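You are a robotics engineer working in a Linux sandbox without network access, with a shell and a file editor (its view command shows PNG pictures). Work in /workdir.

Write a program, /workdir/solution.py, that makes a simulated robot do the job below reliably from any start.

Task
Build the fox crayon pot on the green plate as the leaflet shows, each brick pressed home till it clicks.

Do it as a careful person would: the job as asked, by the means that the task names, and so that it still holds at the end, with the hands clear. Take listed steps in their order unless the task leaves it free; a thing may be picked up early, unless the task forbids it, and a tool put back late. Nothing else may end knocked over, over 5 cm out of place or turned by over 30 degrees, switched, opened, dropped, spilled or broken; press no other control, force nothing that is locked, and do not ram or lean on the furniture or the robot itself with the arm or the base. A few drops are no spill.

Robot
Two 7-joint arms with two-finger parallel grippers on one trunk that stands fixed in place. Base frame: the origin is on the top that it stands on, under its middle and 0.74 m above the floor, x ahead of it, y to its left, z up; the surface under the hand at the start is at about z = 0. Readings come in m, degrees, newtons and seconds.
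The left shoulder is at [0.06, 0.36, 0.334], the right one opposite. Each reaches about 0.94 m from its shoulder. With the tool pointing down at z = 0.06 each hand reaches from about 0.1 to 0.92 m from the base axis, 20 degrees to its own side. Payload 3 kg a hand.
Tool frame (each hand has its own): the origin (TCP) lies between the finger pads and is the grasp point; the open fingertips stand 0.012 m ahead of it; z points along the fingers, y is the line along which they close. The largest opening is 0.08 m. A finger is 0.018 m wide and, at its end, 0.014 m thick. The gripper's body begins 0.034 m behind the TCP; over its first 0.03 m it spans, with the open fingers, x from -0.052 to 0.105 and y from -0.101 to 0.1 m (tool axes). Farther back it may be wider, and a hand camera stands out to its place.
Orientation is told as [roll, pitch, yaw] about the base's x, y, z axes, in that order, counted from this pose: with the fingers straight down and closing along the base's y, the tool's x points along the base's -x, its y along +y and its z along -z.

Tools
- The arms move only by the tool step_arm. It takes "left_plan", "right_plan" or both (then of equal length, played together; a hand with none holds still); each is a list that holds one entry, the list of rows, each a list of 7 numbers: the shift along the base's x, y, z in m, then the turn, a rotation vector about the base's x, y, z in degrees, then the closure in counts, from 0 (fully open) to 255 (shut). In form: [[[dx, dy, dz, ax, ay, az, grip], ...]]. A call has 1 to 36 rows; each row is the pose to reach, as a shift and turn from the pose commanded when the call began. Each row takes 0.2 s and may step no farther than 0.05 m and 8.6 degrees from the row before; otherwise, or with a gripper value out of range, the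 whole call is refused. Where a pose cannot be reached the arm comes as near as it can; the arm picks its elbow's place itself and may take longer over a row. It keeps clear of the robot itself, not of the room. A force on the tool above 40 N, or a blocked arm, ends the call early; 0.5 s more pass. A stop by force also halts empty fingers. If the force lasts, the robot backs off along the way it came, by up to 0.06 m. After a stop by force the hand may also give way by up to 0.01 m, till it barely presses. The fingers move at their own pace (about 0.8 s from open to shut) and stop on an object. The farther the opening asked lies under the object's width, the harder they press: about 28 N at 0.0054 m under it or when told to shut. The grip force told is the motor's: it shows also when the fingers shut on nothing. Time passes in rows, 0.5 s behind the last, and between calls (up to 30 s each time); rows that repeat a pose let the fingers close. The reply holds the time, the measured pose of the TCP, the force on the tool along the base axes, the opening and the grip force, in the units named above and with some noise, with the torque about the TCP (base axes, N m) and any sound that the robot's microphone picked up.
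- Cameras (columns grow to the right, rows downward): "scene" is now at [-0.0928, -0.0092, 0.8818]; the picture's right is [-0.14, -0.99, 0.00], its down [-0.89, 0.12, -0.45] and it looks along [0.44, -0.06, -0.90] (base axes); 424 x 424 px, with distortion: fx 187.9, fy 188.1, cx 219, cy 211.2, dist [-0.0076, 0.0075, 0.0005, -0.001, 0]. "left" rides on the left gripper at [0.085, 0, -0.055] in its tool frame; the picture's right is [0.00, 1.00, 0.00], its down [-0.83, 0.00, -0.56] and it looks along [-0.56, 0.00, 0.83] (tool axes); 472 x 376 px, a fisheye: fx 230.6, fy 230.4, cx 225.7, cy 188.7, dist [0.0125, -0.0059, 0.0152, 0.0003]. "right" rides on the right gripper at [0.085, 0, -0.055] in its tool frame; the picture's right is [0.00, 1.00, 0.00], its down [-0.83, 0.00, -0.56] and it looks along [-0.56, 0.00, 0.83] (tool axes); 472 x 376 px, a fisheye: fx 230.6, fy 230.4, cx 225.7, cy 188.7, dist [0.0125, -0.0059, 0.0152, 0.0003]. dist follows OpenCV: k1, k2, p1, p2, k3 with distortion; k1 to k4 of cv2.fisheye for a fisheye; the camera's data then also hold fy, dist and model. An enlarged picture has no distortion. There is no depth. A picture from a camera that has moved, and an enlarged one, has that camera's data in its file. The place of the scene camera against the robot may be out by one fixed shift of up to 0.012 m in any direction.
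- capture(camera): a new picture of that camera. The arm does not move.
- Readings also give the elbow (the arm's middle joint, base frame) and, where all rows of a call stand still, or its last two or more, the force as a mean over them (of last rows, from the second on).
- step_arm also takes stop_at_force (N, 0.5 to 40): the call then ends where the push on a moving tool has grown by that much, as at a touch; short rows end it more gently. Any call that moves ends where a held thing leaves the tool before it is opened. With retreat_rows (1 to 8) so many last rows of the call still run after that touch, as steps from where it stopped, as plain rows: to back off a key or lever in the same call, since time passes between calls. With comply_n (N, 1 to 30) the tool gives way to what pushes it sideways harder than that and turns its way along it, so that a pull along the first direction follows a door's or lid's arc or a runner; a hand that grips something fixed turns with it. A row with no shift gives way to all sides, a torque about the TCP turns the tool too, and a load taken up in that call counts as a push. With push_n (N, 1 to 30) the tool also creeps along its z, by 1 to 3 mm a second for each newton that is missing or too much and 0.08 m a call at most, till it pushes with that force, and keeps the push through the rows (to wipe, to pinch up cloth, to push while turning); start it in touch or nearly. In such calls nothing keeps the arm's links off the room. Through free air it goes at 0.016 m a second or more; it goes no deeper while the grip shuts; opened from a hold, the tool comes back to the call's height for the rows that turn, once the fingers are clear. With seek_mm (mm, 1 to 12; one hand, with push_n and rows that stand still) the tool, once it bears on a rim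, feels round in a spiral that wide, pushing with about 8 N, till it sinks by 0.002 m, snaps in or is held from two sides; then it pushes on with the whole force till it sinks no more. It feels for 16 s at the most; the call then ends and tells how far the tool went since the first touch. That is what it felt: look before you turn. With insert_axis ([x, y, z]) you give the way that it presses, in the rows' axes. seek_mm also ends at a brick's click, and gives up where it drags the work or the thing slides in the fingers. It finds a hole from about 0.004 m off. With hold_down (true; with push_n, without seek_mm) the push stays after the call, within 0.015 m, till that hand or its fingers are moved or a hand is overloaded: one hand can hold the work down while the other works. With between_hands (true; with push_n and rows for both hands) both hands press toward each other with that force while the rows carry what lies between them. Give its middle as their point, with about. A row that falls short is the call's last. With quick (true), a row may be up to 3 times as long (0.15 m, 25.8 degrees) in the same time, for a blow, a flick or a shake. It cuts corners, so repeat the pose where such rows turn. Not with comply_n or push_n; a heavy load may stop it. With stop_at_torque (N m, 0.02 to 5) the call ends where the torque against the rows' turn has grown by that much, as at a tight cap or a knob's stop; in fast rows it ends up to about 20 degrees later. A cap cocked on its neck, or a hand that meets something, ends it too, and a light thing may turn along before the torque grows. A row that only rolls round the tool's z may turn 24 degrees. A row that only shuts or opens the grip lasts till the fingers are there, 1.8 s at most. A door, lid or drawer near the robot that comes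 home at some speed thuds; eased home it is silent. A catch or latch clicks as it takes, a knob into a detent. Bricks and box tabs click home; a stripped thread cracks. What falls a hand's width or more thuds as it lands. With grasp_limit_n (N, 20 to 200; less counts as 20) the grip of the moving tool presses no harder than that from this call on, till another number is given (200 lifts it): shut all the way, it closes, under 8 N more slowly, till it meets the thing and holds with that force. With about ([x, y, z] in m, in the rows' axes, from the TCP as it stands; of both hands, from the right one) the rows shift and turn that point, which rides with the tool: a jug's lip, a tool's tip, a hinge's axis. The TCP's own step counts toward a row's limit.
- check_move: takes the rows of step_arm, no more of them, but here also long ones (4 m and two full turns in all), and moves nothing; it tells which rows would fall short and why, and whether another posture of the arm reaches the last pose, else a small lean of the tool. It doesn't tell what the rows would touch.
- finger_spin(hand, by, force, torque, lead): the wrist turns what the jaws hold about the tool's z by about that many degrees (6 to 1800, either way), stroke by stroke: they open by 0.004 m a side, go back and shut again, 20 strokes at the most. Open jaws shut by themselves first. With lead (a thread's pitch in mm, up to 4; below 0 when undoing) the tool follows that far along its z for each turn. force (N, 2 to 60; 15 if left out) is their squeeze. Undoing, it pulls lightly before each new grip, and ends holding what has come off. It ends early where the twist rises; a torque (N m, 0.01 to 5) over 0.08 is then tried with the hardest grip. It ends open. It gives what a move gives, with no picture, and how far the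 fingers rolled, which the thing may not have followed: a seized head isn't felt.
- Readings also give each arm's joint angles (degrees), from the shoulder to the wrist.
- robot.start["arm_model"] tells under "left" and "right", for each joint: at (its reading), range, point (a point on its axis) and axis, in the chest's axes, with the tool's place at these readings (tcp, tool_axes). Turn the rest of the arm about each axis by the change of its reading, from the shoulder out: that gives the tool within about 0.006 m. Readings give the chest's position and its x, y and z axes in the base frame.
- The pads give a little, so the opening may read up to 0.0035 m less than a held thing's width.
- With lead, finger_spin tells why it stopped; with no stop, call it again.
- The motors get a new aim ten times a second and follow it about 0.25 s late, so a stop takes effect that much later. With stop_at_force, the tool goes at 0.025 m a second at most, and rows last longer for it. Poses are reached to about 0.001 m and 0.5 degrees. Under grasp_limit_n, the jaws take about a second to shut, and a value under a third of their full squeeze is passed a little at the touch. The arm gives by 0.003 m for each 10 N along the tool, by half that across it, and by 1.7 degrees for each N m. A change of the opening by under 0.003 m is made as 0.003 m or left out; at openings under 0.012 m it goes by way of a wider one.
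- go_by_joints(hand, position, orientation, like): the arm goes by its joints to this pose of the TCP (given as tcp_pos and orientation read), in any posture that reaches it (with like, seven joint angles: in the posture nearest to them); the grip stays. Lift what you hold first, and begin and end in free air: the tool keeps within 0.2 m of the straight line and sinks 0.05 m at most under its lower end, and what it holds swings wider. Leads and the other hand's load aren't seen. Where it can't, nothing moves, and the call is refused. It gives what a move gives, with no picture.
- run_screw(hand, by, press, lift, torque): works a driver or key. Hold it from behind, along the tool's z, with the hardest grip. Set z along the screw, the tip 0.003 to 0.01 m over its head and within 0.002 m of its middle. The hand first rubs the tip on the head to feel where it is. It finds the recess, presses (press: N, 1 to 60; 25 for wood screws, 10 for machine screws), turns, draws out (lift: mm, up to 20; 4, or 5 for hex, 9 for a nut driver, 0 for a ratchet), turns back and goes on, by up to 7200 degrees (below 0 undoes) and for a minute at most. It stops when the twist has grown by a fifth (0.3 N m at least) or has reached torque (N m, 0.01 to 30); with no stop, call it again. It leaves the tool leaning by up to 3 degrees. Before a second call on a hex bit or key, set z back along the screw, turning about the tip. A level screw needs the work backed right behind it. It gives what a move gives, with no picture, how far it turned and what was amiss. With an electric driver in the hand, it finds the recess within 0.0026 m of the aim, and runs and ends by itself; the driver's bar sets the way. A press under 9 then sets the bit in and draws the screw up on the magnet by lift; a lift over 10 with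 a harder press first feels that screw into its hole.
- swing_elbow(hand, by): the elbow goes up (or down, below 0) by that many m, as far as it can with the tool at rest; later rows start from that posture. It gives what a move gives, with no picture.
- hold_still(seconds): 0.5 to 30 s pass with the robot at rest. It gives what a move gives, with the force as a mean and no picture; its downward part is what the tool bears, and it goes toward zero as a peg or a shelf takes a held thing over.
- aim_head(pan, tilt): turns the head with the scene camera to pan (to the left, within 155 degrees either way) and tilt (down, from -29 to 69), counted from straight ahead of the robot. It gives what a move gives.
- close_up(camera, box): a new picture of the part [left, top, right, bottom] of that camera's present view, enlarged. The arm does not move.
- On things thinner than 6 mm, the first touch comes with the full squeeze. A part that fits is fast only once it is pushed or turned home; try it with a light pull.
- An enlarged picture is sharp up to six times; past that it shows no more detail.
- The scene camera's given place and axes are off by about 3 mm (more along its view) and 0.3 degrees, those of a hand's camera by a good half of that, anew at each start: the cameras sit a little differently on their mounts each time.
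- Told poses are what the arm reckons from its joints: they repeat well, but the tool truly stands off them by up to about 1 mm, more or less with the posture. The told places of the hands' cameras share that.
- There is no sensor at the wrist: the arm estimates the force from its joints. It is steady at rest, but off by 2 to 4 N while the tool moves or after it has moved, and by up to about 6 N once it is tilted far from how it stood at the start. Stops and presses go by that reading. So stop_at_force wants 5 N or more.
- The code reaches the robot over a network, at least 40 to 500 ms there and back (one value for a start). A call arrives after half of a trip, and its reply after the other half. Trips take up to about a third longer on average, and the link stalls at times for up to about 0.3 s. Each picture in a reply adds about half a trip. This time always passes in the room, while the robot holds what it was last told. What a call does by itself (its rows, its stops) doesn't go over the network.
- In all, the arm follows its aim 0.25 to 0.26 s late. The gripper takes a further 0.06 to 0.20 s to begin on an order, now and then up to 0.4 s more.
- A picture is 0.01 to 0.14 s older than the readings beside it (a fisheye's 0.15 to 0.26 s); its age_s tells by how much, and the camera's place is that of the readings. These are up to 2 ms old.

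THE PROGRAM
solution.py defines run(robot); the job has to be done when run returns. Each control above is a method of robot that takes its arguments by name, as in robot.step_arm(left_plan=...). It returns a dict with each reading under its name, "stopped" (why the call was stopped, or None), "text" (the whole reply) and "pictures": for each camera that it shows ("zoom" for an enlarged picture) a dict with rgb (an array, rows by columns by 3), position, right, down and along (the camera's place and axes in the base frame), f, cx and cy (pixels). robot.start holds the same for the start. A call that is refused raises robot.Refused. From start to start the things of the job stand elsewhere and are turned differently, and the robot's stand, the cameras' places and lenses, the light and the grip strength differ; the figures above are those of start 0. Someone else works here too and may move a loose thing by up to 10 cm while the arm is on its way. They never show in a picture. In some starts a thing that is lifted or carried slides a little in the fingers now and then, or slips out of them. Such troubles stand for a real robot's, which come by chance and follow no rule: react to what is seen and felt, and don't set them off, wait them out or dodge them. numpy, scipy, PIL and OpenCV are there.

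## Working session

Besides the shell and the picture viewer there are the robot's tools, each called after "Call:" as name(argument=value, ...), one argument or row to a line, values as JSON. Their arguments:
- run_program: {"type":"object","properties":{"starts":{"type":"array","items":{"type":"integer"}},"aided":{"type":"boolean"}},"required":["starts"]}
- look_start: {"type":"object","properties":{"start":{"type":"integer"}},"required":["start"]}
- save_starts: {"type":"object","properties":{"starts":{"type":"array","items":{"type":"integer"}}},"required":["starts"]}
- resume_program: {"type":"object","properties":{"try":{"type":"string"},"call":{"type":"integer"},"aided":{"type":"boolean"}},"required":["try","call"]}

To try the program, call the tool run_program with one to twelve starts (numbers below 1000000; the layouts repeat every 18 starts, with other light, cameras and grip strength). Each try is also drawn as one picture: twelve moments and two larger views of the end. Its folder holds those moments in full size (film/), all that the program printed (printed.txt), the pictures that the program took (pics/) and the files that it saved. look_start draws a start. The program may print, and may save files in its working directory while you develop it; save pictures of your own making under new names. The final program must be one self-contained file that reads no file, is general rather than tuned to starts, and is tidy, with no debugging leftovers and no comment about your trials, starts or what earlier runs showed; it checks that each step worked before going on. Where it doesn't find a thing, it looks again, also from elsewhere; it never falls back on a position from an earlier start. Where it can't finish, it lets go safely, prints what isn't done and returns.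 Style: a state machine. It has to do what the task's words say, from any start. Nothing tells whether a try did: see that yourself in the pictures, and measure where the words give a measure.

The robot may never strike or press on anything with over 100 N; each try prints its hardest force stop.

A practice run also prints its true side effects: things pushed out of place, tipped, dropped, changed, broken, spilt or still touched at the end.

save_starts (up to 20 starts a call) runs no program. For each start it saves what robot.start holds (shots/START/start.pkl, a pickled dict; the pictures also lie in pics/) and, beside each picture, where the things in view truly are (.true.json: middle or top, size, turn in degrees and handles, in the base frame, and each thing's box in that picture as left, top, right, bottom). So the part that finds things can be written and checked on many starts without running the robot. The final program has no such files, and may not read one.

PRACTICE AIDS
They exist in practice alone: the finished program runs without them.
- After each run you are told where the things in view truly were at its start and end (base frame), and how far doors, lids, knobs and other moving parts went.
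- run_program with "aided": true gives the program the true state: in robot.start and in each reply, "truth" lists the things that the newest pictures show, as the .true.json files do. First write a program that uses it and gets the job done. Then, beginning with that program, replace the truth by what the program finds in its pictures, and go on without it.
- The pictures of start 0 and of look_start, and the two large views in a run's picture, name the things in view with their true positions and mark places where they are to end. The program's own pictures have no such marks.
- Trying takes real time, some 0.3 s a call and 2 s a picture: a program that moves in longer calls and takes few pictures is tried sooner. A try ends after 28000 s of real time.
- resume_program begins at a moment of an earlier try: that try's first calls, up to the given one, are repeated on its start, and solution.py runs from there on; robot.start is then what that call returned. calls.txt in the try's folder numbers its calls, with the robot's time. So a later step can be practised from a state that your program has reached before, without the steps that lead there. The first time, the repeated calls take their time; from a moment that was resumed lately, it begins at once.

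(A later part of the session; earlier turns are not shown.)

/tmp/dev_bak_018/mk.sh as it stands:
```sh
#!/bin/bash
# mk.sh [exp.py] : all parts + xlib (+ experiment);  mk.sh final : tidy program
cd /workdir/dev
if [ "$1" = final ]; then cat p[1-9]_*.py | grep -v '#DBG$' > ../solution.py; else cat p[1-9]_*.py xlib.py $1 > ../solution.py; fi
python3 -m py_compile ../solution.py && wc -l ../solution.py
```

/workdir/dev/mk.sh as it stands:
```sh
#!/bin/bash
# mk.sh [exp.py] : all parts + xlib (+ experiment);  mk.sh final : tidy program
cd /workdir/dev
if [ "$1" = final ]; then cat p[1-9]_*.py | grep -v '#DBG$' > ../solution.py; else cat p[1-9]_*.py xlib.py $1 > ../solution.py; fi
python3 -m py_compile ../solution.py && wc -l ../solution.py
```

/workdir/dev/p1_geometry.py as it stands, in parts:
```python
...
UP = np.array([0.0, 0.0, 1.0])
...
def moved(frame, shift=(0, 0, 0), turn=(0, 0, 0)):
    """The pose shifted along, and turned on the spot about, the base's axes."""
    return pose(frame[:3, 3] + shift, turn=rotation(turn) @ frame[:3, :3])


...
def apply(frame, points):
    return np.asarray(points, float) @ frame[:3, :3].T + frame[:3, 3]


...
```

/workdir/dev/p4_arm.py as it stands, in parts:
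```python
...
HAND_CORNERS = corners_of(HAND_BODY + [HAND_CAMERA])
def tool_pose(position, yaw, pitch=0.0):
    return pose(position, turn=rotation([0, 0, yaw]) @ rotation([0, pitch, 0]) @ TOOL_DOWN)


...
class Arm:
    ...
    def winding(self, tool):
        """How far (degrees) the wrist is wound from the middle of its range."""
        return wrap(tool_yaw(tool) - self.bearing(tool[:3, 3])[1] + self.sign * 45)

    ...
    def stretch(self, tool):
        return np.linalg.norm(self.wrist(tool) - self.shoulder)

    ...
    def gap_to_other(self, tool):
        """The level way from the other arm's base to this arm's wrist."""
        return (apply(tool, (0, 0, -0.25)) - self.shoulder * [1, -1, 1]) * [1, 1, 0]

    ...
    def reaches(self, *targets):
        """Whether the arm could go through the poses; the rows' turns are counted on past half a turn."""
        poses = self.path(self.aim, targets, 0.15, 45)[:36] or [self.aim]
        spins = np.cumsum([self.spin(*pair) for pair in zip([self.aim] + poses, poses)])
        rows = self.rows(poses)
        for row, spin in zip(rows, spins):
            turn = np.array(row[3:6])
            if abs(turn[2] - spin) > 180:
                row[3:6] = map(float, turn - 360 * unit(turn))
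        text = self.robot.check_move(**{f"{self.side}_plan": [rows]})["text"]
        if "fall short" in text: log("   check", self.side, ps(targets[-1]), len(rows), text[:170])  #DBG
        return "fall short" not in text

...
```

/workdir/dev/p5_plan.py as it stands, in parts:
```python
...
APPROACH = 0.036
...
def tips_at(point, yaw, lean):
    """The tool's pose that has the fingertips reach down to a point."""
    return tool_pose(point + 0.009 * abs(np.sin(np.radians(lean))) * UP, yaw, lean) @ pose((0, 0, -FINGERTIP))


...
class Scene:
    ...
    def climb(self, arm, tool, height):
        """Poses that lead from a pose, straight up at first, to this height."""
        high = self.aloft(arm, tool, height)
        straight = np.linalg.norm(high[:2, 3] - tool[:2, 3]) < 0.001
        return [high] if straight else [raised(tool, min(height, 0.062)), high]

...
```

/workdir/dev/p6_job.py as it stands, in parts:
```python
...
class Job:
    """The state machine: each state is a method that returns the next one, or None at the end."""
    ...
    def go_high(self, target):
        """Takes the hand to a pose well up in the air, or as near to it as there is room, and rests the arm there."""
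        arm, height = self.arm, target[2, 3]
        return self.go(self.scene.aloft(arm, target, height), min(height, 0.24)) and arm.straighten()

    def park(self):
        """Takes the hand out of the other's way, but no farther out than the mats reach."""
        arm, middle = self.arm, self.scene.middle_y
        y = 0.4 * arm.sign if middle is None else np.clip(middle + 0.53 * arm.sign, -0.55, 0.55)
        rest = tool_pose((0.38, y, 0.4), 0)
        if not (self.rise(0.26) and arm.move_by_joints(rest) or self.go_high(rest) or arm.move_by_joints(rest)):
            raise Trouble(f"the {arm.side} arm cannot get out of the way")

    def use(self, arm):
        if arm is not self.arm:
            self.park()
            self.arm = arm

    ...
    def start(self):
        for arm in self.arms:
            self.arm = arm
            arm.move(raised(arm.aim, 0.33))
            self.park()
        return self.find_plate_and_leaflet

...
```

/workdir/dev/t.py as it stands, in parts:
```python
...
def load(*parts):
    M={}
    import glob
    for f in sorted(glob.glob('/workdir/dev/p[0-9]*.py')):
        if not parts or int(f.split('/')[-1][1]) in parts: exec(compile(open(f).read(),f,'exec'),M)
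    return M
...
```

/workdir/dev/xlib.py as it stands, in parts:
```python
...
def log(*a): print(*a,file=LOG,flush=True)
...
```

```bash
cd /workdir/dev; cat p2_fit.py; sed -n 200,335p p3_find.py
```

```text
# ---------------------------------------------------------------- fitting shapes to pictures

def slopes_of(tone):
    """The products xx, xy and yy of a picture's slopes, summed over its colours."""
    gx = cv2.Scharr(tone, cv2.CV_32F, 1, 0, scale=1 / 32)
    gy = cv2.Scharr(tone, cv2.CV_32F, 0, 1, scale=1 / 32)
    return (gx * gx).sum(2), (gx * gy).sum(2), (gy * gy).sum(2)


def grain_of(raw, smooth):
    """How much each pixel's tone scatters by chance, as told by all pixels of about its brightness."""
    rough = np.linalg.norm(raw - smooth, axis=2)
    level = cv2.blur(np.exp(-2 * smooth).sum(2), (3, 3)) ** 0.5
    order = np.argsort(level[::2, ::2].ravel())
    levels, roughs = (np.array_split(each[::2, ::2].ravel()[order], 10) for each in (level, rough))
    rates = [np.percentile(each, 30) / middle.mean() for each, middle in zip(roughs, levels)]
    return (level * np.interp(level, [each.mean() for each in levels], rates)).astype(np.float32)


class View:
    """An enlarged (pinhole) picture, with the solids that may stand in the way of its sight."""

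    BINS = 12

    def __init__(self, picture, screens=()):
        self.rgb = np.asarray(picture["rgb"])
        self.eye = np.array(picture["position"], float)
        self.axes = unit(np.array([picture["right"], picture["down"], picture["along"]], float))
        self.f = float(picture["f"])
        self.centre = np.array([picture["cx"], picture["cy"]], float)
        self.screens = list(screens)
        self.size = np.array(self.rgb.shape[1::-1])
        raw = self.rgb.astype(np.float32) + 20
        self.smooth = cv2.GaussianBlur(raw, (0, 0), 0.8)
        self.tone = np.log(self.smooth)
        self.grain = grain_of(np.log(raw), self.tone)
        self.unexplained = np.ones(self.rgb.shape[:2], np.uint8)
        self.maps = {}

    def project(self, points):
        seen = (points - self.eye) @ self.axes.T
        return self.centre + self.f * seen[..., :2] / np.maximum(seen[..., 2:], 1e-3)

    def on_plane(self, pixels, height):
        rays = np.concatenate([(pixels - self.centre) / self.f, np.ones_like(pixels[..., :1])], -1) @ self.axes
        return self.eye + rays * (height - self.eye[2]) / rays[..., 2:]

    def inside(self, pixels, margin=2):
        return ((pixels >= margin) & (pixels <= self.size - 1 - margin)).all(-1)

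    def scale(self, point):
        """Pixels to the metre at this point."""
        return self.f / max((point - self.eye) @ self.axes[2], 1e-3)

    def normals(self, points, directions):
        along = unit(self.project(points + 1e-4 * directions) - self.project(points))
        return np.stack([-along[:, 1], along[:, 0]], 1)

    def edge_maps(self, blur):
        """For each direction, how clearly each pixel lies on an edge across it (0 to 1), spread by blur pixels."""
        blur = round(2 * blur) / 2
        if blur not in self.maps:
            xx, xy, yy = slopes_of(self.tone)
            total = xx + yy + self.grain ** 2 + 0.02 ** 2
            maps = [((xx - yy) * np.cos(2 * angle) + 2 * xy * np.sin(2 * angle)) / total
                    for angle in np.arange(self.BINS) * np.pi / self.BINS]
            maps = [np.maximum(each, 0).astype(np.float32) ** 2 * self.unexplained for each in maps]
            self.maps[blur] = np.array([cv2.GaussianBlur(each, (0, 0), blur) if blur else each for each in maps])
        return self.maps[blur]

    def edge_strength(self, pixels, normals, blur):
        bins = np.rint(np.arctan2(normals[:, 1], normals[:, 0]) / np.pi * self.BINS).astype(int) % self.BINS
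        spots = np.clip(np.rint(pixels), 0, self.size - 1).astype(int)
        return self.edge_maps(blur)[bins, spots[..., 1], spots[..., 0]] * self.inside(pixels)

    def edges_near(self, pixels, normals, reach):
        """Offsets along the normals and strengths of the edges within reach of each pixel."""
        steps = np.arange(-np.ceil(2 * reach) - 2, np.ceil(2 * reach) + 3) / 2
        spots = (pixels[:, None] + steps[:, None] * normals[:, None]).astype(np.float32)
        along = (1.3 * normals[:, None, ::-1] * [1, -1]).astype(np.float32)
        left, middle, right = (cv2.remap(self.smooth, each, None, cv2.INTER_CUBIC, borderMode=cv2.BORDER_REPLICATE)
                               for each in (spots - along, spots, spots + along))
        level = (left + middle + right) / 3
        rise = level[:, 2:] - level[:, :-2]
        slope = np.linalg.norm(rise / level.mean(1, keepdims=True), axis=2)
        before, here, after = slope[:, :-2], slope[:, 1:-1], slope[:, 2:]
        peak = (here > before) & (here >= after)
        bend = np.minimum(before - 2 * here + after, -1e-9)
        offsets = steps[2:-2] + np.where(peak, 0.25 * (before - after) / bend, 0)
        contrast = ((rise[:, 1:-1] / level[:, 2:-2]) ** 2).sum(2)
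        askew = (((right - left) / level) ** 2).sum(2)[:, 2:-2]
        grain = cv2.remap(self.grain, spots, None, cv2.INTER_NEAREST, borderMode=cv2.BORDER_REPLICATE)[:, 2:-2]
        doubt = 0.023 ** 2 + (0.6 * grain) ** 2 + 0.18 * askew
        return offsets, peak * contrast ** 2 / (contrast ** 2 + doubt ** 2)


def seen_edges(view, shape, frame, most=900):
    """Up to so many visible edge samples of the shape that lie in the picture."""
    edges, is_detail = shape.outline(frame, view.eye, view.screens)
    chosen = np.flatnonzero(view.inside(view.project(apply(frame, edges[:, :3])), 4))
    if len(chosen) > most:
        chosen = np.random.default_rng(0).choice(chosen, most, replace=False)
    return edges[chosen], is_detail[chosen]


def search(view, shape, frames, reach, step, most=300):
    """Each pose slid level to where its edges match the picture best: (score, pose) pairs, best first."""
    line = np.arange(-round(reach / step), round(reach / step) + 1) * step
    shifts = np.stack(np.meshgrid(line, line, [0.0]), -1).reshape(-1, 3)
    found = []
    for frame in frames:
        edges, _ = seen_edges(view, shape, frame, most)
        if len(edges) < 30:
            continue
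        points = apply(frame, edges[:, :3])
        normals = view.normals(points, edges[:, 3:] @ frame[:3, :3].T)
        blur = 0.5 * step * view.scale(frames[0][:3, 3])
        scores = view.edge_strength(view.project(points + shifts[:, None]), normals, blur).mean(1)
        found.append((scores.max(), moved(frame, shifts[scores.argmax()])))
    return sorted(found, key=lambda pair: -pair[0])


def refine(views, shape, frame, slack, prior=None, start=0.001):
    """The pose drawn onto the nearest edges; slack (m, m, m, deg, deg, deg) says how far it may be from the prior."""
    prior = frame if prior is None else prior
    stiffness = np.diag(1 / np.r_[slack[:3], np.radians(slack[3:])] ** 2)
    for width in start * np.array([1.0, 0.6, 0.35]):
        sights = []
        for view in views:
            edges, _ = seen_edges(view, shape, frame)
            if len(edges) < 20:
                continue
            points = apply(frame, edges[:, :3])
            pixels, normals = view.project(points), view.normals(points, edges[:, 3:] @ frame[:3, :3].T)
            spread = max(width * view.scale(points.mean(0)), 0.7)
            sights.append((view, edges[:, :3], pixels, normals, spread, *view.edges_near(pixels, normals, 3 * spread)))
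        for _ in range(6):
            matrix = stiffness.copy()
            pull = stiffness @ np.r_[prior[:3, 3] - frame[:3, 3], np.radians(turn_between(frame, prior))]
            for view, local, pixels, normals, spread, offsets, strengths in sights:
                points = apply(frame, local)
                now = view.project(points)
                errors = offsets - ((now - pixels) * normals).sum(1, keepdims=True)
                votes = strengths * np.exp(-0.5 * (errors / spread) ** 2)
                total = votes.sum(1)
                error = (votes * errors).sum(1) / (total + 1e-9)
                weight = total / (total + 0.3) * min(1.0, 150 / len(points)) / 0.7 ** 2
                off_centre = ((now - view.centre) * normals).sum(1)[:, None]
                across = normals @ view.axes[:2] * view.f - off_centre * view.axes[2]
                across /= ((points - view.eye) @ view.axes[2])[:, None]
                rates = np.c_[across, np.cross(points - frame[:3, 3], across)]
                matrix += rates.T @ (rates * weight[:, None])
                pull += rates.T @ (weight * error)
            change = np.linalg.solve(matrix, pull)
            frame = moved(frame, change[:3], np.degrees(change[3:]))
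    return frame


def borne_out(view, frame, edges):
    """How well the picture bears out each of the edge samples, from 0 to 1."""
    points = apply(frame, edges[:, :3])
    pixels, normals = view.project(points), view.normals(points, edges[:, 3:] @ frame[:3, :3].T)
    spread = max(0.0003 * view.scale(points.mean(0)), 0.8)
    offsets, strengths = view.edges_near(pixels, normals, 2 * spread)
    return (strengths * np.exp(-0.5 * (offsets / spread) ** 2)).max(1)


def match(view, shape, frame, strict=False):
    """How well the picture bears out the shape's body and its details, from 0 to 1; if strict, details have to show."""
    edges, is_detail = seen_edges(view, shape, frame)
    if len(edges) < 20:
        return 0.0
    hits = borne_out(view, frame, edges)
    body = hits[~is_detail].sum() / max((~is_detail).sum(), 10)
    unseen = max(30 - is_detail.sum(), 0)
    return np.sqrt(body * (hits[is_detail].sum() + unseen * body * (not strict)) / (is_detail.sum() + unseen))


def evidence(view, shape, frame):
    """By how much the edge samples that the picture bears out outweigh those that it belies; hidden ones count nil."""
    edges, _ = seen_edges(view, shape, frame, 9000)
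    return (borne_out(view, frame, edges) - 0.4).sum() if len(edges) else 0.0


def discount(view, shape, frame):
    """Keeps searches in this picture off the edges that a known thing accounts for."""
    edges, _ = seen_edges(view, shape, frame, 9000)
    if len(edges) >= 20:
        edges = edges[borne_out(view, frame, edges) > 0.4]
        strokes = view.project(apply(frame, edges[:, None, :3] + edges[:, None, 3:] * [[-0.0011], [0.0011]]))
        cv2.polylines(view.unexplained, list(np.rint(strokes).astype(np.int32)), False, 0, 3)
        view.maps.clear()


def settle(view, shape, start, slack):
    """The fit that a start comes to rest in, and how well it matches."""
    fit = refine([view], shape, refine([view], shape, start, slack, start=0.0013), slack, start=0.0006)
    return fit, match(view, shape, fit)


def locate(view, shape, frame, reach, turns=(0,), slack=(0.005, 0.005, 0.005, 3, 3, 3), enough=0.85):
    """The best fit within reach of a guessed pose, and how well it matches; it is shaken while that is not enough."""
    def better(best, starts, reach):
        found = search(view, shape, starts, reach, max(0.0008, reach / 12))
        return max([best] + [settle(view, shape, start, slack) for _, start in found[:2]], key=lambda pair: pair[1])

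    best = better((frame, 0.0), [moved(frame, turn=turn * UP) for turn in turns], reach)
    sight = unit(frame[:3, 3] - view.eye)
    crown = pose(shape.studs.mean(0))
    for depth, roll, pitch in ((0.003, 0, 0), (-0.003, 0, 0), (0, 6, 0), (0, -6, 0), (0, 0, 6), (0, 0, -6)):
        if not 0.25 < best[1] < enough:
            break
        start, within = (best[0], 0.002) if best[1] > 0.6 else (frame, reach)
        best = better(best, [moved(start @ crown, depth * sight, (roll, pitch, 0)) @ np.linalg.inv(crown)], within)
    return best

            "slope": [(90, 0, 0), (-90, 0, 0), (0, -90, 0), (0, 140, 0)]}[kind]
    rolls = (0, 22, 45, 68) if kind == "round" else (0,)
    turns = [np.eye(3), rotation((180, 0, 0))] + [rotation(tip) @ rotation(roll * UP) for tip in tips for roll in rolls]
    return [rotation(yaw * UP) @ turn for turn in turns for yaw in range(0, 360, 8)]


def rests(shape, frame, solids):
    """Whether a brick can lie so: not in the table or in a solid, and not in mid-air."""
    lowest, edges = shape.lowest(frame), apply(frame, shape.body_edges[:, :3])
    return (lowest > -0.008 and not inside_solids(apply(frame, shape.studs * [1, 1, 0.5]), solids).any()
            and (lowest < MAT_H + 0.008 or inside_solids(edges - 0.013 * UP, solids).any()))


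def fit_fallen(view, colour, kind, place, grounds, turns, solids):
    """The bricks that may lie in line with a place, in one of these attitudes on one of these grounds."""
    shape, index = SHAPES[kind], COLOURS.index(colour)

    def possible(frame):
        return rests(shape, frame, solids) and view.inside(view.project(apply(frame, shape.edges[:, :3]))).all()

    def best(fits):
        scored = [(match(view, shape, fit, strict=True), fit) for fit, _ in fits if possible(fit)]
        return sorted(scored, key=lambda pair: -pair[0])

    frames = []
    for turn, ground in product(turns, grounds):
        centred = pose(turn=turn) @ pose(-BRICK_H / 2 * UP)
        frames.append(moved(centred, view.on_plane(view.project(place), ground - shape.lowest(centred))))
    starts = [frame for _, frame in search(view, shape, frames, 0.0175, 0.0025, 120)[:400] if possible(frame)]
    starts = [frame for _, frame in search(view, shape, starts[:80], 0.0026, 0.0013, 250)]
    fits = [settle(view, shape, refine([view], shape, start, LOOSE, start=0.0025), LOOSE) for start in starts[:16]]
    fits += [locate(view, shape, frame, 0.003, slack=LOOSE) for _, frame in best(fits)[:2]]
    for score, frame in best(fits)[:1]: log("      fallen", ps(frame), "%.2f" % score, np.round(colour_shares(view, shape, frame), 2))  #DBG
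    bricks = []
    for score, frame in best(fits):
        if (score > 0.5 and all(frame[:3, 2] @ other.frame[:3, 2] < 0.97 for other in bricks)
                and colour_shares(view, shape, frame)[index] > 0.15):
            bricks.append(Brick(kind, frame, score, [np.eye(len(COLOURS))[index]] * 9))
    return bricks[:3]


def confirm(brick, eye, view):
    """Whether a brick that an eye found is borne out by a picture from elsewhere, to which it is then fitted."""
    sight = unit(brick.middle - eye)
    starts = [moved(brick.frame, depth * sight) for depth in np.arange(-0.012, 0.013, 0.003)]
    for _, start in search(view, brick.shape, starts, 0.002, 0.001)[:1]:
        fit, score = locate(view, brick.shape, start, 0.002, slack=LOOSE)
        log("      confirm", ps(fit), "%.2f %.2f" % (brick.score, score))  #DBG
        if score > 0.6 and score + brick.score > 1.3 and fit[:3, 2] @ brick.frame[:3, 2] > 0.96:
            brick.frame, brick.score = fit, (score + brick.score) / 2
            return True
    return False


def green_patches(view):
    """The patches of green, largest first, each as its places (2 mm apart) at the height of the plate."""
    image, places, covered = from_above(view, PLATE_H, 0.002, 0.35)
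    hue, fullness, _ = hue_and_fullness(cv2.blur(image, (3, 3)))
    green = ((np.abs(hue - 130) < 40) & (fullness > 0.35) & covered).astype(np.uint8)
    green = cv2.morphologyEx(green, cv2.MORPH_OPEN, np.ones((2, 2), np.uint8))
    labels = cv2.connectedComponents(cv2.dilate(green, np.ones((5, 5), np.uint8)))[1] * green
    sizes = np.bincount(labels.ravel())
    return [places[labels == label] for label in np.argsort(-sizes) if label and sizes[label] > 25]


def find_plate(view):
    """The rough poses (up to quarter turns) that the plate may have, by the green that shows of it."""
    plate = np.zeros((0, 2), np.float32)
    for patch in green_patches(view):
        larger = np.vstack([plate, 1000 * patch[:, :2].astype(np.float32)])
        if max(cv2.minAreaRect(larger)[1]) < (142 if len(plate) else 170):
            plate = larger
    if len(plate) < 200:
        return []
    centre, sides, yaw = cv2.minAreaRect(plate)
    hidden = [(0,) if side > 105 else (side - 128, 128 - side) for side in sides]
    middle = pose((centre[0] / 1000, centre[1] / 1000, 0), yaw)
    return [middle @ pose((x / 2000, y / 2000, 0)) for x, y in product(*hidden)]


def locate_work(view, shape, frame, reach, turns=(0,), enough=0.7):
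    """Locates the work, and makes sure that the fit is not a row of studs out."""
    frame, score = locate(view, shape, frame, reach, turns, enough=enough)
    for _ in range(3):
        rivals = [frame @ pose(PITCH * np.array(step)) for step in ((1, 0, 0), (-1, 0, 0), (0, 1, 0), (0, -1, 0))]
        gains = np.array([evidence(view, shape, rival) for rival in rivals]) - evidence(view, shape, frame)
        log("      gains %.2f" % score, np.round(gains).astype(int).tolist())  #DBG
        if gains.max() < 50:
            break
        log("   ALIAS %.2f" % score, np.round(gains))  #DBG
        frame, score = locate(view, shape, rivals[gains.argmax()], 0.002, enough=0)
    return frame, score


class Leaflet:
    """The leaflet as an obstacle: it leans back, along the x axis of its frame, from its foot."""

    LEAN = np.tan(np.radians(29))

    def __init__(self, frame, half_width):
        self.frame, self.half_width = frame, half_width
        y, z = np.meshgrid(np.linspace(-half_width, half_width, 60), np.arange(0, 0.2, 0.006))
        self.skin = apply(frame, np.c_[z.ravel() * self.LEAN, y.ravel(), z.ravel()])

    def covers(self, points):
        local = apply(np.linalg.inv(self.frame), points)
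        return (local[..., 0] > 0) & (np.abs(local[..., 1]) < self.half_width + 0.1)

    def backed_off(self, tool):
        """The tool's pose drawn back till the hand can turn freely."""
        x, y, z = apply(np.linalg.inv(self.frame), tool[:3, 3])
        excess = x + 0.12 - (z + 0.034) * self.LEAN if abs(y) < self.half_width + 0.12 else 0.0
        return moved(tool, -max(excess, 0.0) * self.frame[:3, 0])


def find_leaflet(view, plate):
    """The leaflet, from the line behind the plate where the table gives way to white paper, or None."""
    along = np.arange(-0.4, 0.4, 0.004)
    depths = np.arange(0.06, 0.4, 0.002)
    best = None
    for yaw in range(-16, 17):
        frame = pose(plate[:3, 3] * [1, 1, 0], yaw)
        pixels = view.project(apply(frame, np.stack(np.meshgrid(depths, along, [0.0]), -1)[:, :, 0])).astype(np.float32)
        blue = cv2.blur(cv2.remap(view.tone[..., 2], pixels[..., 0], pixels[..., 1], cv2.INTER_LINEAR), (3, 3))
        covered = view.inside(pixels, 4)
        rise = (blue[:, 4:] - blue[:, :-4]) * (covered[:, 4:] & covered[:, :-4])
        scores = np.percentile(rise[np.abs(along) < 0.15], 30, axis=0)
        if best is None or scores.max() > best[0]:
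            best = scores.max(), frame, depths[scores.argmax() + 2], rise[:, scores.argmax()]
    score, frame, depth, rise = best
    if score < 0.15:
        return None
    paper = along[cv2.medianBlur(rise.astype(np.float32)[:, None], 5)[:, 0] > 0.4 * score]
    runs = np.split(paper, np.flatnonzero(np.diff(paper) > 0.06) + 1)
    run = max(runs, key=len)
    return Leaflet(frame @ pose((depth - 0.003, (run[0] + run[-1]) / 2, 0)), (run[-1] - run[0]) / 2 + 0.02)
```

Call:
save_starts(
  starts=[8,9,10,11,12,13,14,15,16,17],
)

```text
shots/8: start.pkl, pics/000_scene.true.json, pics/000_right.true.json, pics/000_left.true.json
shots/9: start.pkl, pics/000_scene.true.json, pics/000_right.true.json, pics/000_left.true.json
shots/10: start.pkl, pics/000_scene.true.json, pics/000_right.true.json, pics/000_left.true.json
shots/11: start.pkl, pics/000_scene.true.json, pics/000_right.true.json, pics/000_left.true.json
shots/12: start.pkl, pics/000_scene.true.json, pics/000_right.true.json, pics/000_left.true.json
shots/13: start.pkl, pics/000_scene.true.json, pics/000_right.true.json, pics/000_left.true.json
shots/14: start.pkl, pics/000_scene.true.json, pics/000_right.true.json, pics/000_left.true.json
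shots/15: start.pkl, pics/000_scene.true.json, pics/000_right.true.json, pics/000_left.true.json
shots/16: start.pkl, pics/000_scene.true.json, pics/000_right.true.json, pics/000_left.true.json
shots/17: start.pkl, pics/000_scene.true.json, pics/000_right.true.json, pics/000_left.true.json
```

```bash
cd /workdir/runs; python3 -c "
import cv2
im=cv2.imread('033_start10/film/11_340s.png'); print(im.shape)
cv2.imwrite('/tmp/a.png',cv2.resize(im,None,fx=2.5,fy=2.5,interpolation=cv2.INTER_CUBIC))"; ls 033_start10/pics | head -80
```

```text
(400, 640, 3)
000_left.json
000_left.png
000_right.json
000_right.png
000_scene.json
000_scene.png
015_zoom.json
015_zoom.png
016_zoom.json
016_zoom.png
019_zoom.json
019_zoom.png
023_zoom.json
023_zoom.png
029_zoom.json
029_zoom.png
037_zoom.json
037_zoom.png
043_zoom.json
043_zoom.png
048_zoom.json
048_zoom.png
049_zoom.json
049_zoom.png
051_zoom.json
051_zoom.png
052_zoom.json
052_zoom.png
053_zoom.json
053_zoom.png
054_zoom.json
054_zoom.png
059_zoom.json
059_zoom.png
060_zoom.json
060_zoom.png
061_zoom.json
061_zoom.png
062_zoom.json
062_zoom.png
064_zoom.json
064_zoom.png
065_zoom.json
065_zoom.png
073_zoom.json
073_zoom.png
074_zoom.json
074_zoom.png
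075_zoom.json
075_zoom.png
076_zoom.json
076_zoom.png
077_zoom.json
077_zoom.png
078_zoom.json
078_zoom.png
084_zoom.json
084_zoom.png
085_zoom.json
085_zoom.png
086_zoom.json
086_zoom.png
087_zoom.json
087_zoom.png
089_zoom.json
089_zoom.png
090_zoom.json
090_zoom.png
098_zoom.json
098_zoom.png
102_zoom.json
102_zoom.png
111_zoom.json
111_zoom.png
113_zoom.json
113_zoom.png
115_zoom.json
115_zoom.png
121_zoom.json
121_zoom.png
```

View /tmp/a.png

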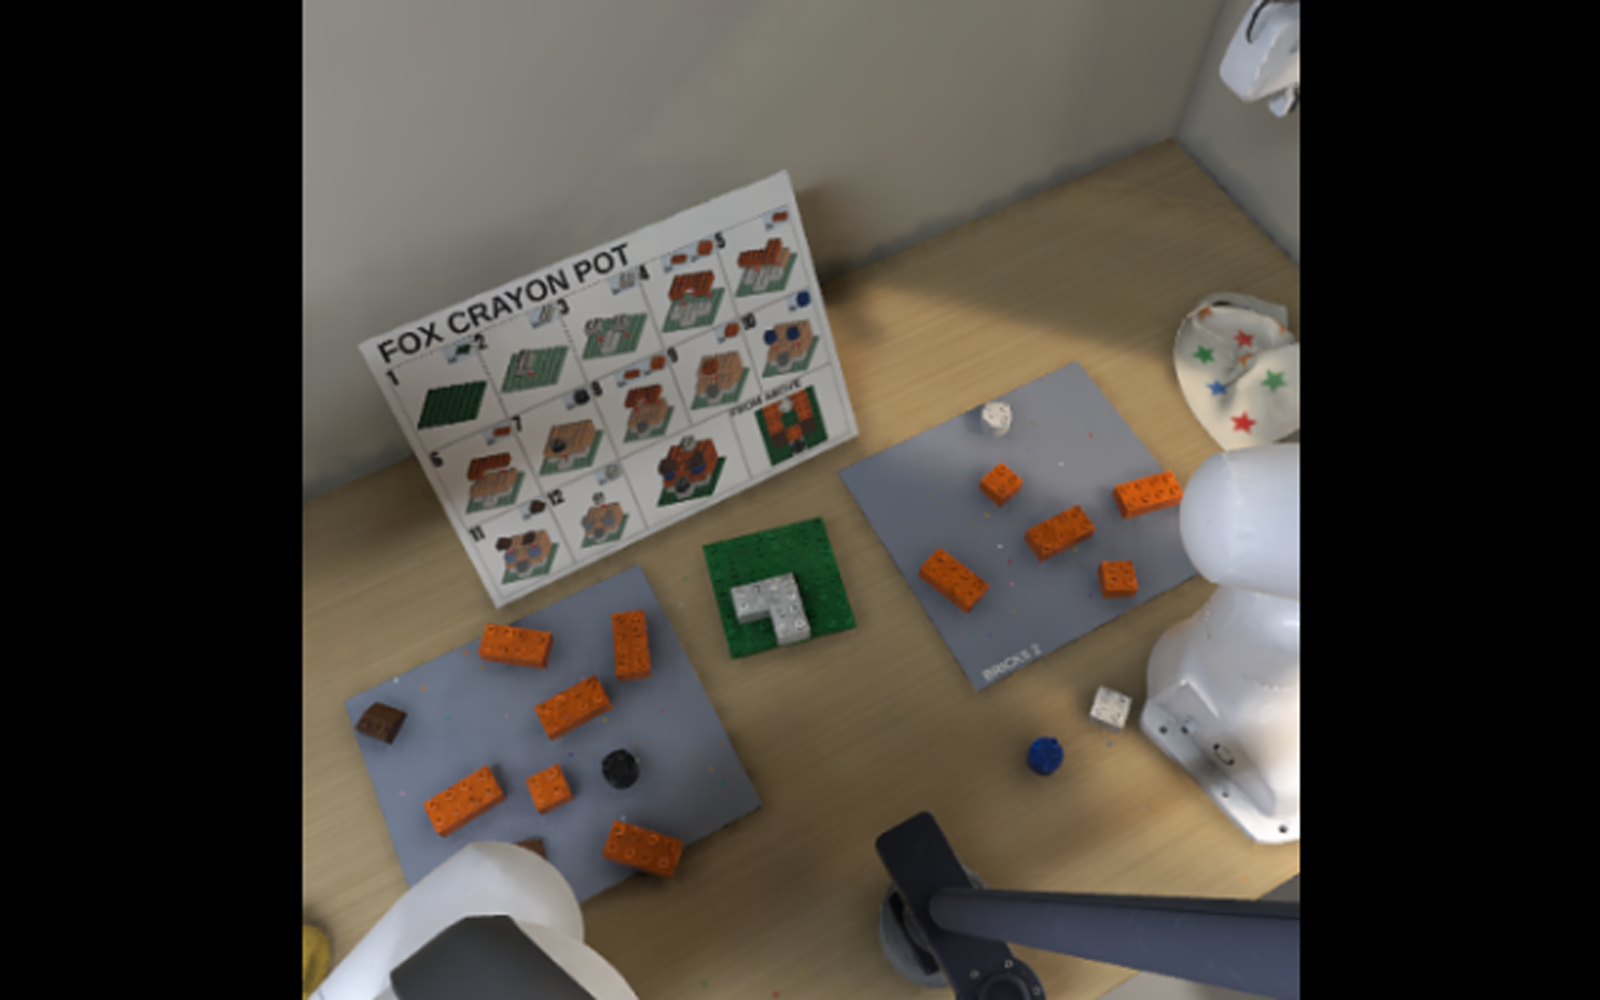

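```bash
cd /workdir; python3 - <<'E'
import json,glob,numpy as np
for s in range(18):
    seen={}
    for f in glob.glob(f'shots/{s}/pics/*.true.json'):
        d=json.load(open(f))
        if s==10 and 'scene' in f: print(str(d)[:600])
        things=d if isinstance(d,list) else d.get('things',d)
        for t in things:
            p=t.get('middle') or t.get('top')
            if p: seen[(t['name'],tuple(np.round(p,3)))]=t
    br=[(k,v) for k,v in seen.items() if 'brick' in k[0]]
    print(s,len(br),[(k[0][:-6],k[1],v.get('turn'),round(float(min(np.hypot(k[1][0]-.06,abs(k[1][1])-.36),9)),3)) for k,v in br if k[1][0]<0.17 or np.hypot(k[1][0]-.06,abs(k[1][1])-.36)<0.16])
E
```

```text
0 0 []
1 0 []
2 0 []
3 0 []
4 0 []
5 0 []
6 0 []
7 0 []
8 0 []
9 0 []
{'time_s': 0.0, 'things': [{'name': 'green base plate', 'centre': [0.354, -0.029, 0.005], 'size': [0.128, 0.128, 0.011], 'yaw': -12.0, 'tilt': 0, 'foot_top_z': [0.0, 0.011], 'box': [171, 219, 236, 280]}, {'name': 'white two-by-four brick', 'centre': [0.417, -0.172, 0.018], 'size': [0.064, 0.032, 0.023], 'yaw': 8.0, 'tilt': 0, 'foot_top_z': [0.006, 0.029], 'box': [230, 188, 255, 216]}, {'name': 'white two-by-two brick', 'centre': [0.406, -0.228, 0.018], 'size': [0.032, 0.032, 0.023], 'yaw': -128.0, 'tilt': 0, 'foot_top_z': [0.006, 0.029], 'box': [257, 188, 271, 205]}, {'name': 'white two-by-two
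10 0 []
11 0 []
12 0 []
13 0 []
14 0 []
15 0 []
16 0 []
17 0 []
```

```bash
cd /workdir; python3 - <<'E'
import json,glob,numpy as np
for s in range(18):
    seen={}
    for f in glob.glob(f'shots/{s}/pics/*.true.json'):
        for t in json.load(open(f))['things']:
            seen[(t['name'],tuple(np.round(t['centre'],3).tolist()))]=t
    br=[(k,v) for k,v in seen.items() if 'brick' in k[0]]
    pl=[k[1][:2] for k in seen if 'plate' in k[0]]
    print(s,len(br),pl,[(k[0][:-6],k[1],v.get('yaw'),round(float(np.hypot(k[1][0]-.06,abs(k[1][1])-.36)),3)) for k,v in br if k[1][0]<0.18 or np.hypot(k[1][0]-.06,abs(k[1][1])-.36)<0.16], set(k[0] for k in seen if 'brick' not in k[0]))
E
python3 - <<'E'
import cv2,numpy as np
ims=[cv2.resize(cv2.imread(f'/workdir/shots/{s}/pics/000_scene.png'),(424,424)) for s in range(8,18)]
ims+= [np.zeros_like(ims[0])]*2
cv2.imwrite('/tmp/a.png',np.vstack([np.hstack(ims[i:i+4]) for i in (0,4,8)]))
E
```

```text
0 15 [(0.398, -0.04)] [('white two-by-two', (0.176, -0.168, 0.012), -101.0, 0.224)] {'green base plate'}
1 15 [(0.278, 0.03)] [('white two-by-two', (0.169, -0.236, 0.012), -150.0, 0.165)] {'green base plate'}
2 15 [(0.37, 0.087)] [] {'green base plate'}
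3 15 [(0.34, 0.167)] [('white two-by-two', (0.16, -0.022, 0.012), -151.0, 0.352)] {'green base plate'}
4 15 [(0.39, -0.009)] [] {'green base plate'}
5 15 [(0.358, -0.061)] [('white two-by-two', (0.106, -0.216, 0.012), 92.0, 0.151)] {'green base plate'}
6 15 [(0.358, 0.159)] [('white two-by-two', (0.157, 0.061, 0.012), 130.0, 0.314)] {'green base plate'}
7 15 [(0.362, 0.021)] [('white two-by-two', (0.174, -0.148, 0.012), 107.0, 0.241)] {'green base plate'}
8 15 [(0.345, -0.061)] [] {'green base plate'}
9 15 [(0.283, -0.058)] [('orange two-by-four', (0.215, -0.324, 0.018), 162.0, 0.159)] {'green base plate'}
10 15 [(0.354, -0.029)] [('white two-by-two', (0.089, -0.246, 0.012), 127.0, 0.118), ('orange two-by-four', (0.178, 0.198, 0.018), 46.0, 0.2), ('orange two-by-two', (0.196, -0.33, 0.018), -116.0, 0.139)] {'green base plate'}
11 15 [(0.282, -0.02)] [] {'green base plate'}
12 15 [(0.392, 0.077)] [('white two-by-two', (0.123, -0.188, 0.012), 78.0, 0.183)] {'green base plate'}
13 15 [(0.351, 0.062)] [] {'green base plate'}
14 15 [(0.29, 0.045)] [('white two-by-two', (0.14, -0.21, 0.012), -157.0, 0.17)] {'green base plate'}
15 15 [(0.338, 0.176)] [('white two-by-two', (0.125, -0.038, 0.012), -119.0, 0.328)] {'green base plate'}
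16 15 [(0.391, 0.152)] [('white two-by-two', (0.113, -0.07, 0.012), -47.0, 0.295)] {'green base plate'}
17 15 [(0.273, 0.177)] [] {'green base plate'}
```

View /tmp/a.png

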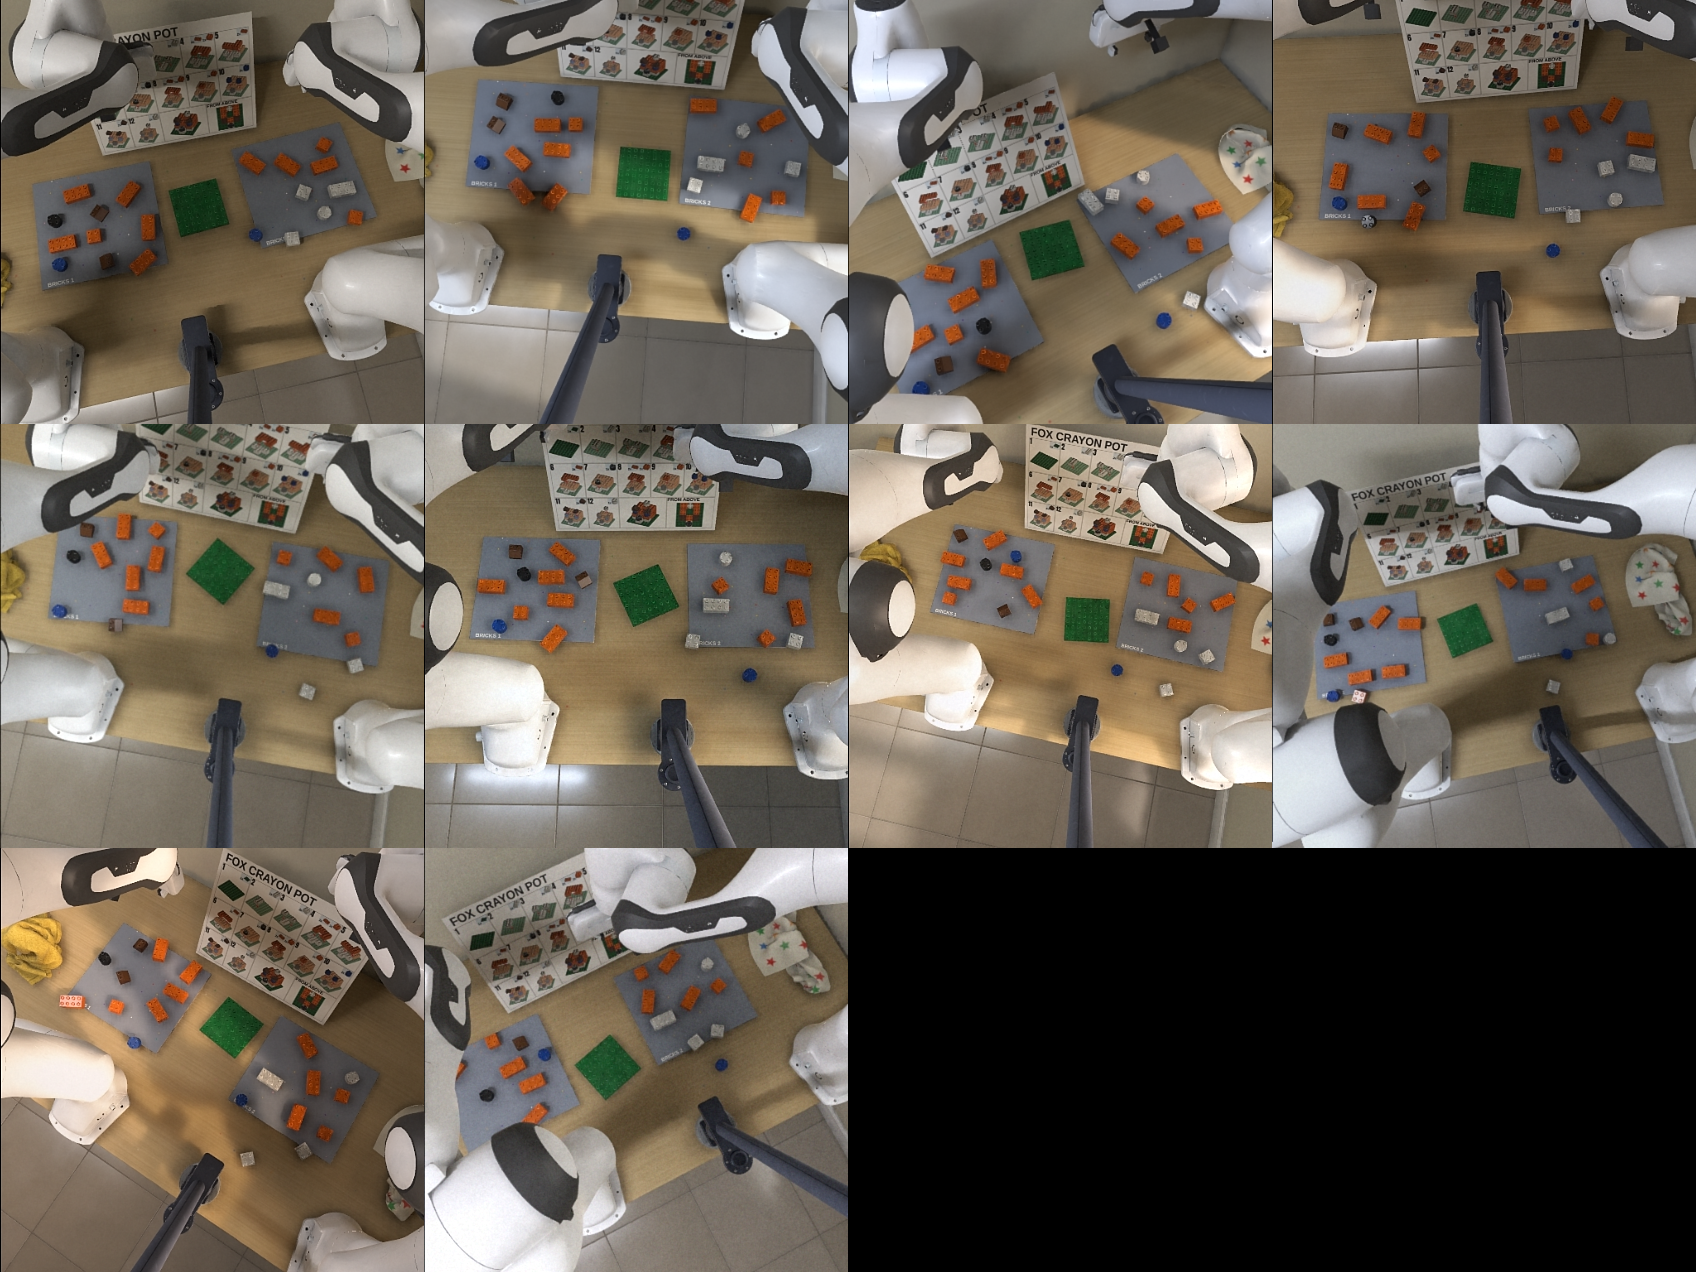

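```bash
cd /workdir; grep -h "   check" runs/0[23]*/log.txt | cut -c1-300 | sed 's/.*) [0-9]* //' | cut -c1-170 | sed 's/[0-9.]\+/N/g' | sort | uniq -c | sort -rn | head; cat dev/exp_hold.py | head -40; cat > dev/exp_reach.py <<'E'

def run(robot):
    import pickle
    job=Job(robot); job.start(); scene=job.scene; out=[]
    for arm in job.arms:
        job.use(arm)
        job.go_high(tool_pose((0.3,-0.1,0.25),0))
        for place in ((0.089,-0.246),(0.06,-0.16),(0.08,-0.04)):
            for yaw,lean in product(range(7,360,30),(-32,-15,0,20,34,43,55)):
                tool=tips_at(np.array([*place,0.008]),yaw,lean)
                bases = arm.shoulder[:2] * [[1, 1], [1, -1]]
                hb = np.linalg.norm(apply(tool, HAND_CORNERS)[:, None, :2] - bases, axis=2).min()
                wo=np.linalg.norm(arm.gap_to_other(tool)); s=arm.stretch(tool); w=arm.winding(tool)
                if hb<0.06 or wo<0.16 or not 0.16<s<0.72 or abs(w)>160: continue
                texts=[]
                real=robot.check_move
                poses = scene.climb(arm, arm.aim, 0.1) + scene.climb(arm, moved(tool,APPROACH*UP), 0.1)[::-1] + [moved(tool,APPROACH*UP),tool]
                log('CASE',arm.side,place,yaw,lean,'hb %.3f wo %.3f s %.3f w %.0f'%(hb,wo,s,w))
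                ok=arm.reaches(*poses)
                log('   =>',ok)
    job.park()
E
cd dev; sed -i 's/text\[:170\]/text[:400]/' p4_arm.py; ./mk.sh exp_reach.py
```

```text
     52 left hand would fall short: row N, N, N, N, N (row N: joint N, N at its end (N is at the shoulder); short by N m and N degrees; another posture of the arm reaches 
     44 left hand would fall short: row N, N, N, N (row N: joint N, N at its end (N is at the shoulder); short by N m and N degrees; another posture of the arm reaches the
     16 left hand would fall short: row N, N, N, N (row N: joint N, N at its end (N is at the shoulder); short by N m and N degrees; another posture of the arm reaches the 
     12 left hand would fall short: row N, N, N, N, N, N (row N: joint N, N at its end (N is at the shoulder); short by N m and N degrees; another posture of the arm reach
     11 right hand would fall short: row N (row N: the arm would meet the robot's body; short by N m and N degrees; another posture of the arm reaches the last pose)
     10 left hand would fall short: row N, N (row N: the arm would meet the robot's body; short by N m and N degrees; no clear posture reaches the last pose from here; it d
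      8 right hand would fall short: row N (row N: joint N at its end (N is at the shoulder); short by N m and N degrees; another posture of the arm reaches the last pose)
      8 left hand would fall short: row N (row N: the arm would meet the robot's body; short by N m and N degrees; no clear posture reaches the last pose from here)
      6 left hand would fall short: row N, N (row N: the arm would meet the robot's body; short by N m and N degrees; another posture of the arm reaches the last pose)
      6 left hand would fall short: row N (row N: the arm would meet the robot's body; short by N m and N degrees; no clear posture reaches the last pose from here; it does

_holds = holds
TESTS = [("slope", 0.0317, 0.016, 0), ("slope", 0.0317, 0.016, 25), ("slope", 0.0317, 0.016, 43), ("slope", 0.0317, 0.016, 15),
         ("slope", 2 * STUD_R, 1, 0), ("slope", 2 * STUD_R, 1, 25), ("square", PITCH + 2 * STUD_R, 1, 0), ("square", PITCH + 2 * STUD_R, 1, 34),
         ("long", PITCH + 2 * STUD_R, 1, 25), ("slope", 0.0317, 0.016, 34), ("slope", 0.0317, 0.016, 25)]
N = [0]
def holds(brick):
    kind, width, top, lean = TESTS[min(N[0], len(TESTS) - 1)]
    if tilt_of(brick.frame) > 30: return _holds(brick)
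    return [h for h in _holds(brick) if abs(h.width - width) < 0.0005 and h.tool[2, 3] < top + 0.004 and abs(np.degrees(np.arccos(-h.tool[2, 2])) - lean) < 1]
_set_down = Job.set_down
def set_down(self):
    log("HELD", TESTS[N[0]], "opening", self.arm.opening)
    out = _set_down(self)
    log("AFTER", out.__name__, ps(self.plan.brick.frame))
    self.last = self.plan.brick
    N[0] += 1
    self.tries.clear()
    self.plan.brick = self.last
    return self.inspect if out == self.choose else out
Job.set_down = set_down
def choose(self):
    if N[0] >= len(TESTS): return None
    scene = self.scene
    bricks = [b for b in scene.bricks if b.kind == TESTS[N[0]][0]]
    for plan in islice(scene.plans(self.arms, bricks, False, lambda a, b: 2 * (a is not self.arm) + 1 * (b not in self.fresh)), 30):
        if any(map(plan.is_like, self.barred)): continue
        self.plan = plan
        if plan.brick not in self.fresh: return self.inspect
        self.use(plan.arm)
        if scene.route(plan.arm, moved(plan.tool, APPROACH * UP), 0.1, plan.tool): return self.grasp
        self.barred.append(plan)
    log("NO PLAN", TESTS[N[0]]); N[0] += 1
    return self.choose
Job.choose = choose
2080 ../solution.py
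```

Call:
run_program(
  starts=[10],
)

```text
start 10: the program ran to its end; ended at 78 s after 295 calls; force stops 0; side effects: none; picture: runs/035_start10/film.png
truly, at the start (base frame, m): green base plate middle [0.354, -0.029, 0.005], turned -12.0 degrees; white two-by-four brick middle [0.417, -0.172, 0.018], turned 8.0 degrees; white two-by-two brick middle [0.406, -0.228, 0.018], turned -128.0 degrees; white two-by-two brick middle [0.089, -0.246, 0.012], turned 127.0 degrees; orange two-by-two brick middle [0.344, -0.286, 0.018], turned 105.0 degrees; orange two-by-four brick middle [0.273, -0.184, 0.018], turned -160.0 degrees; orange two-by-four brick middle [0.362, 0.129, 0.018], turned -19.0 degrees; orange two-by-four brick middle [0.261, -0.415, 0.018], turned -101.0 degrees; orange two-by-four brick middle [0.178, 0.198, 0.018], turned 46.0 degrees; orange two-by-four brick middle [0.414, 0.228, 0.018], turned 53.0 degrees; orange two-by-four brick middle [0.267, -0.308, 0.018], turned -90.0 degrees; black round brick middle [0.254, 0.187, 0.018], turned 4.0 degrees; orange two-by-two brick middle [0.268, 0.251, 0.018], turned -91.0 degrees; orange two-by-four brick middle [0.294, 0.323, 0.018], turned -84.0 degrees; orange two-by-four brick middle [0.33, 0.202, 0.018], turned 93.0 degrees; orange two-by-two brick middle [0.196, -0.33, 0.018], turned -116.0 degrees
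truly, at the end (base frame, m): green base plate middle [0.354, -0.029, 0.005], turned -12.0 degrees; white two-by-four brick middle [0.417, -0.172, 0.018], turned 8.0 degrees; white two-by-two brick middle [0.406, -0.228, 0.018], turned -128.0 degrees; white two-by-two brick middle [0.089, -0.246, 0.012], turned 127.0 degrees; orange two-by-two brick middle [0.344, -0.286, 0.018], turned 105.0 degrees; orange two-by-four brick middle [0.273, -0.184, 0.018], turned -160.0 degrees; orange two-by-four brick middle [0.362, 0.129, 0.018], turned -19.0 degrees; orange two-by-four brick middle [0.261, -0.415, 0.018], turned -101.0 degrees; orange two-by-four brick middle [0.178, 0.198, 0.018], turned 46.0 degrees; orange two-by-four brick middle [0.414, 0.228, 0.018], turned 53.0 degrees; orange two-by-four brick middle [0.267, -0.308, 0.018], turned -90.0 degrees; black round brick middle [0.254, 0.187, 0.018], turned 4.0 degrees; orange two-by-two brick middle [0.268, 0.251, 0.018], turned -91.0 degrees; orange two-by-four brick middle [0.294, 0.323, 0.018], turned -84.0 degrees; orange two-by-four brick middle [0.33, 0.202, 0.018], turned 93.0 degrees; orange two-by-two brick middle [0.196, -0.33, 0.018], turned -116.0 degrees
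```

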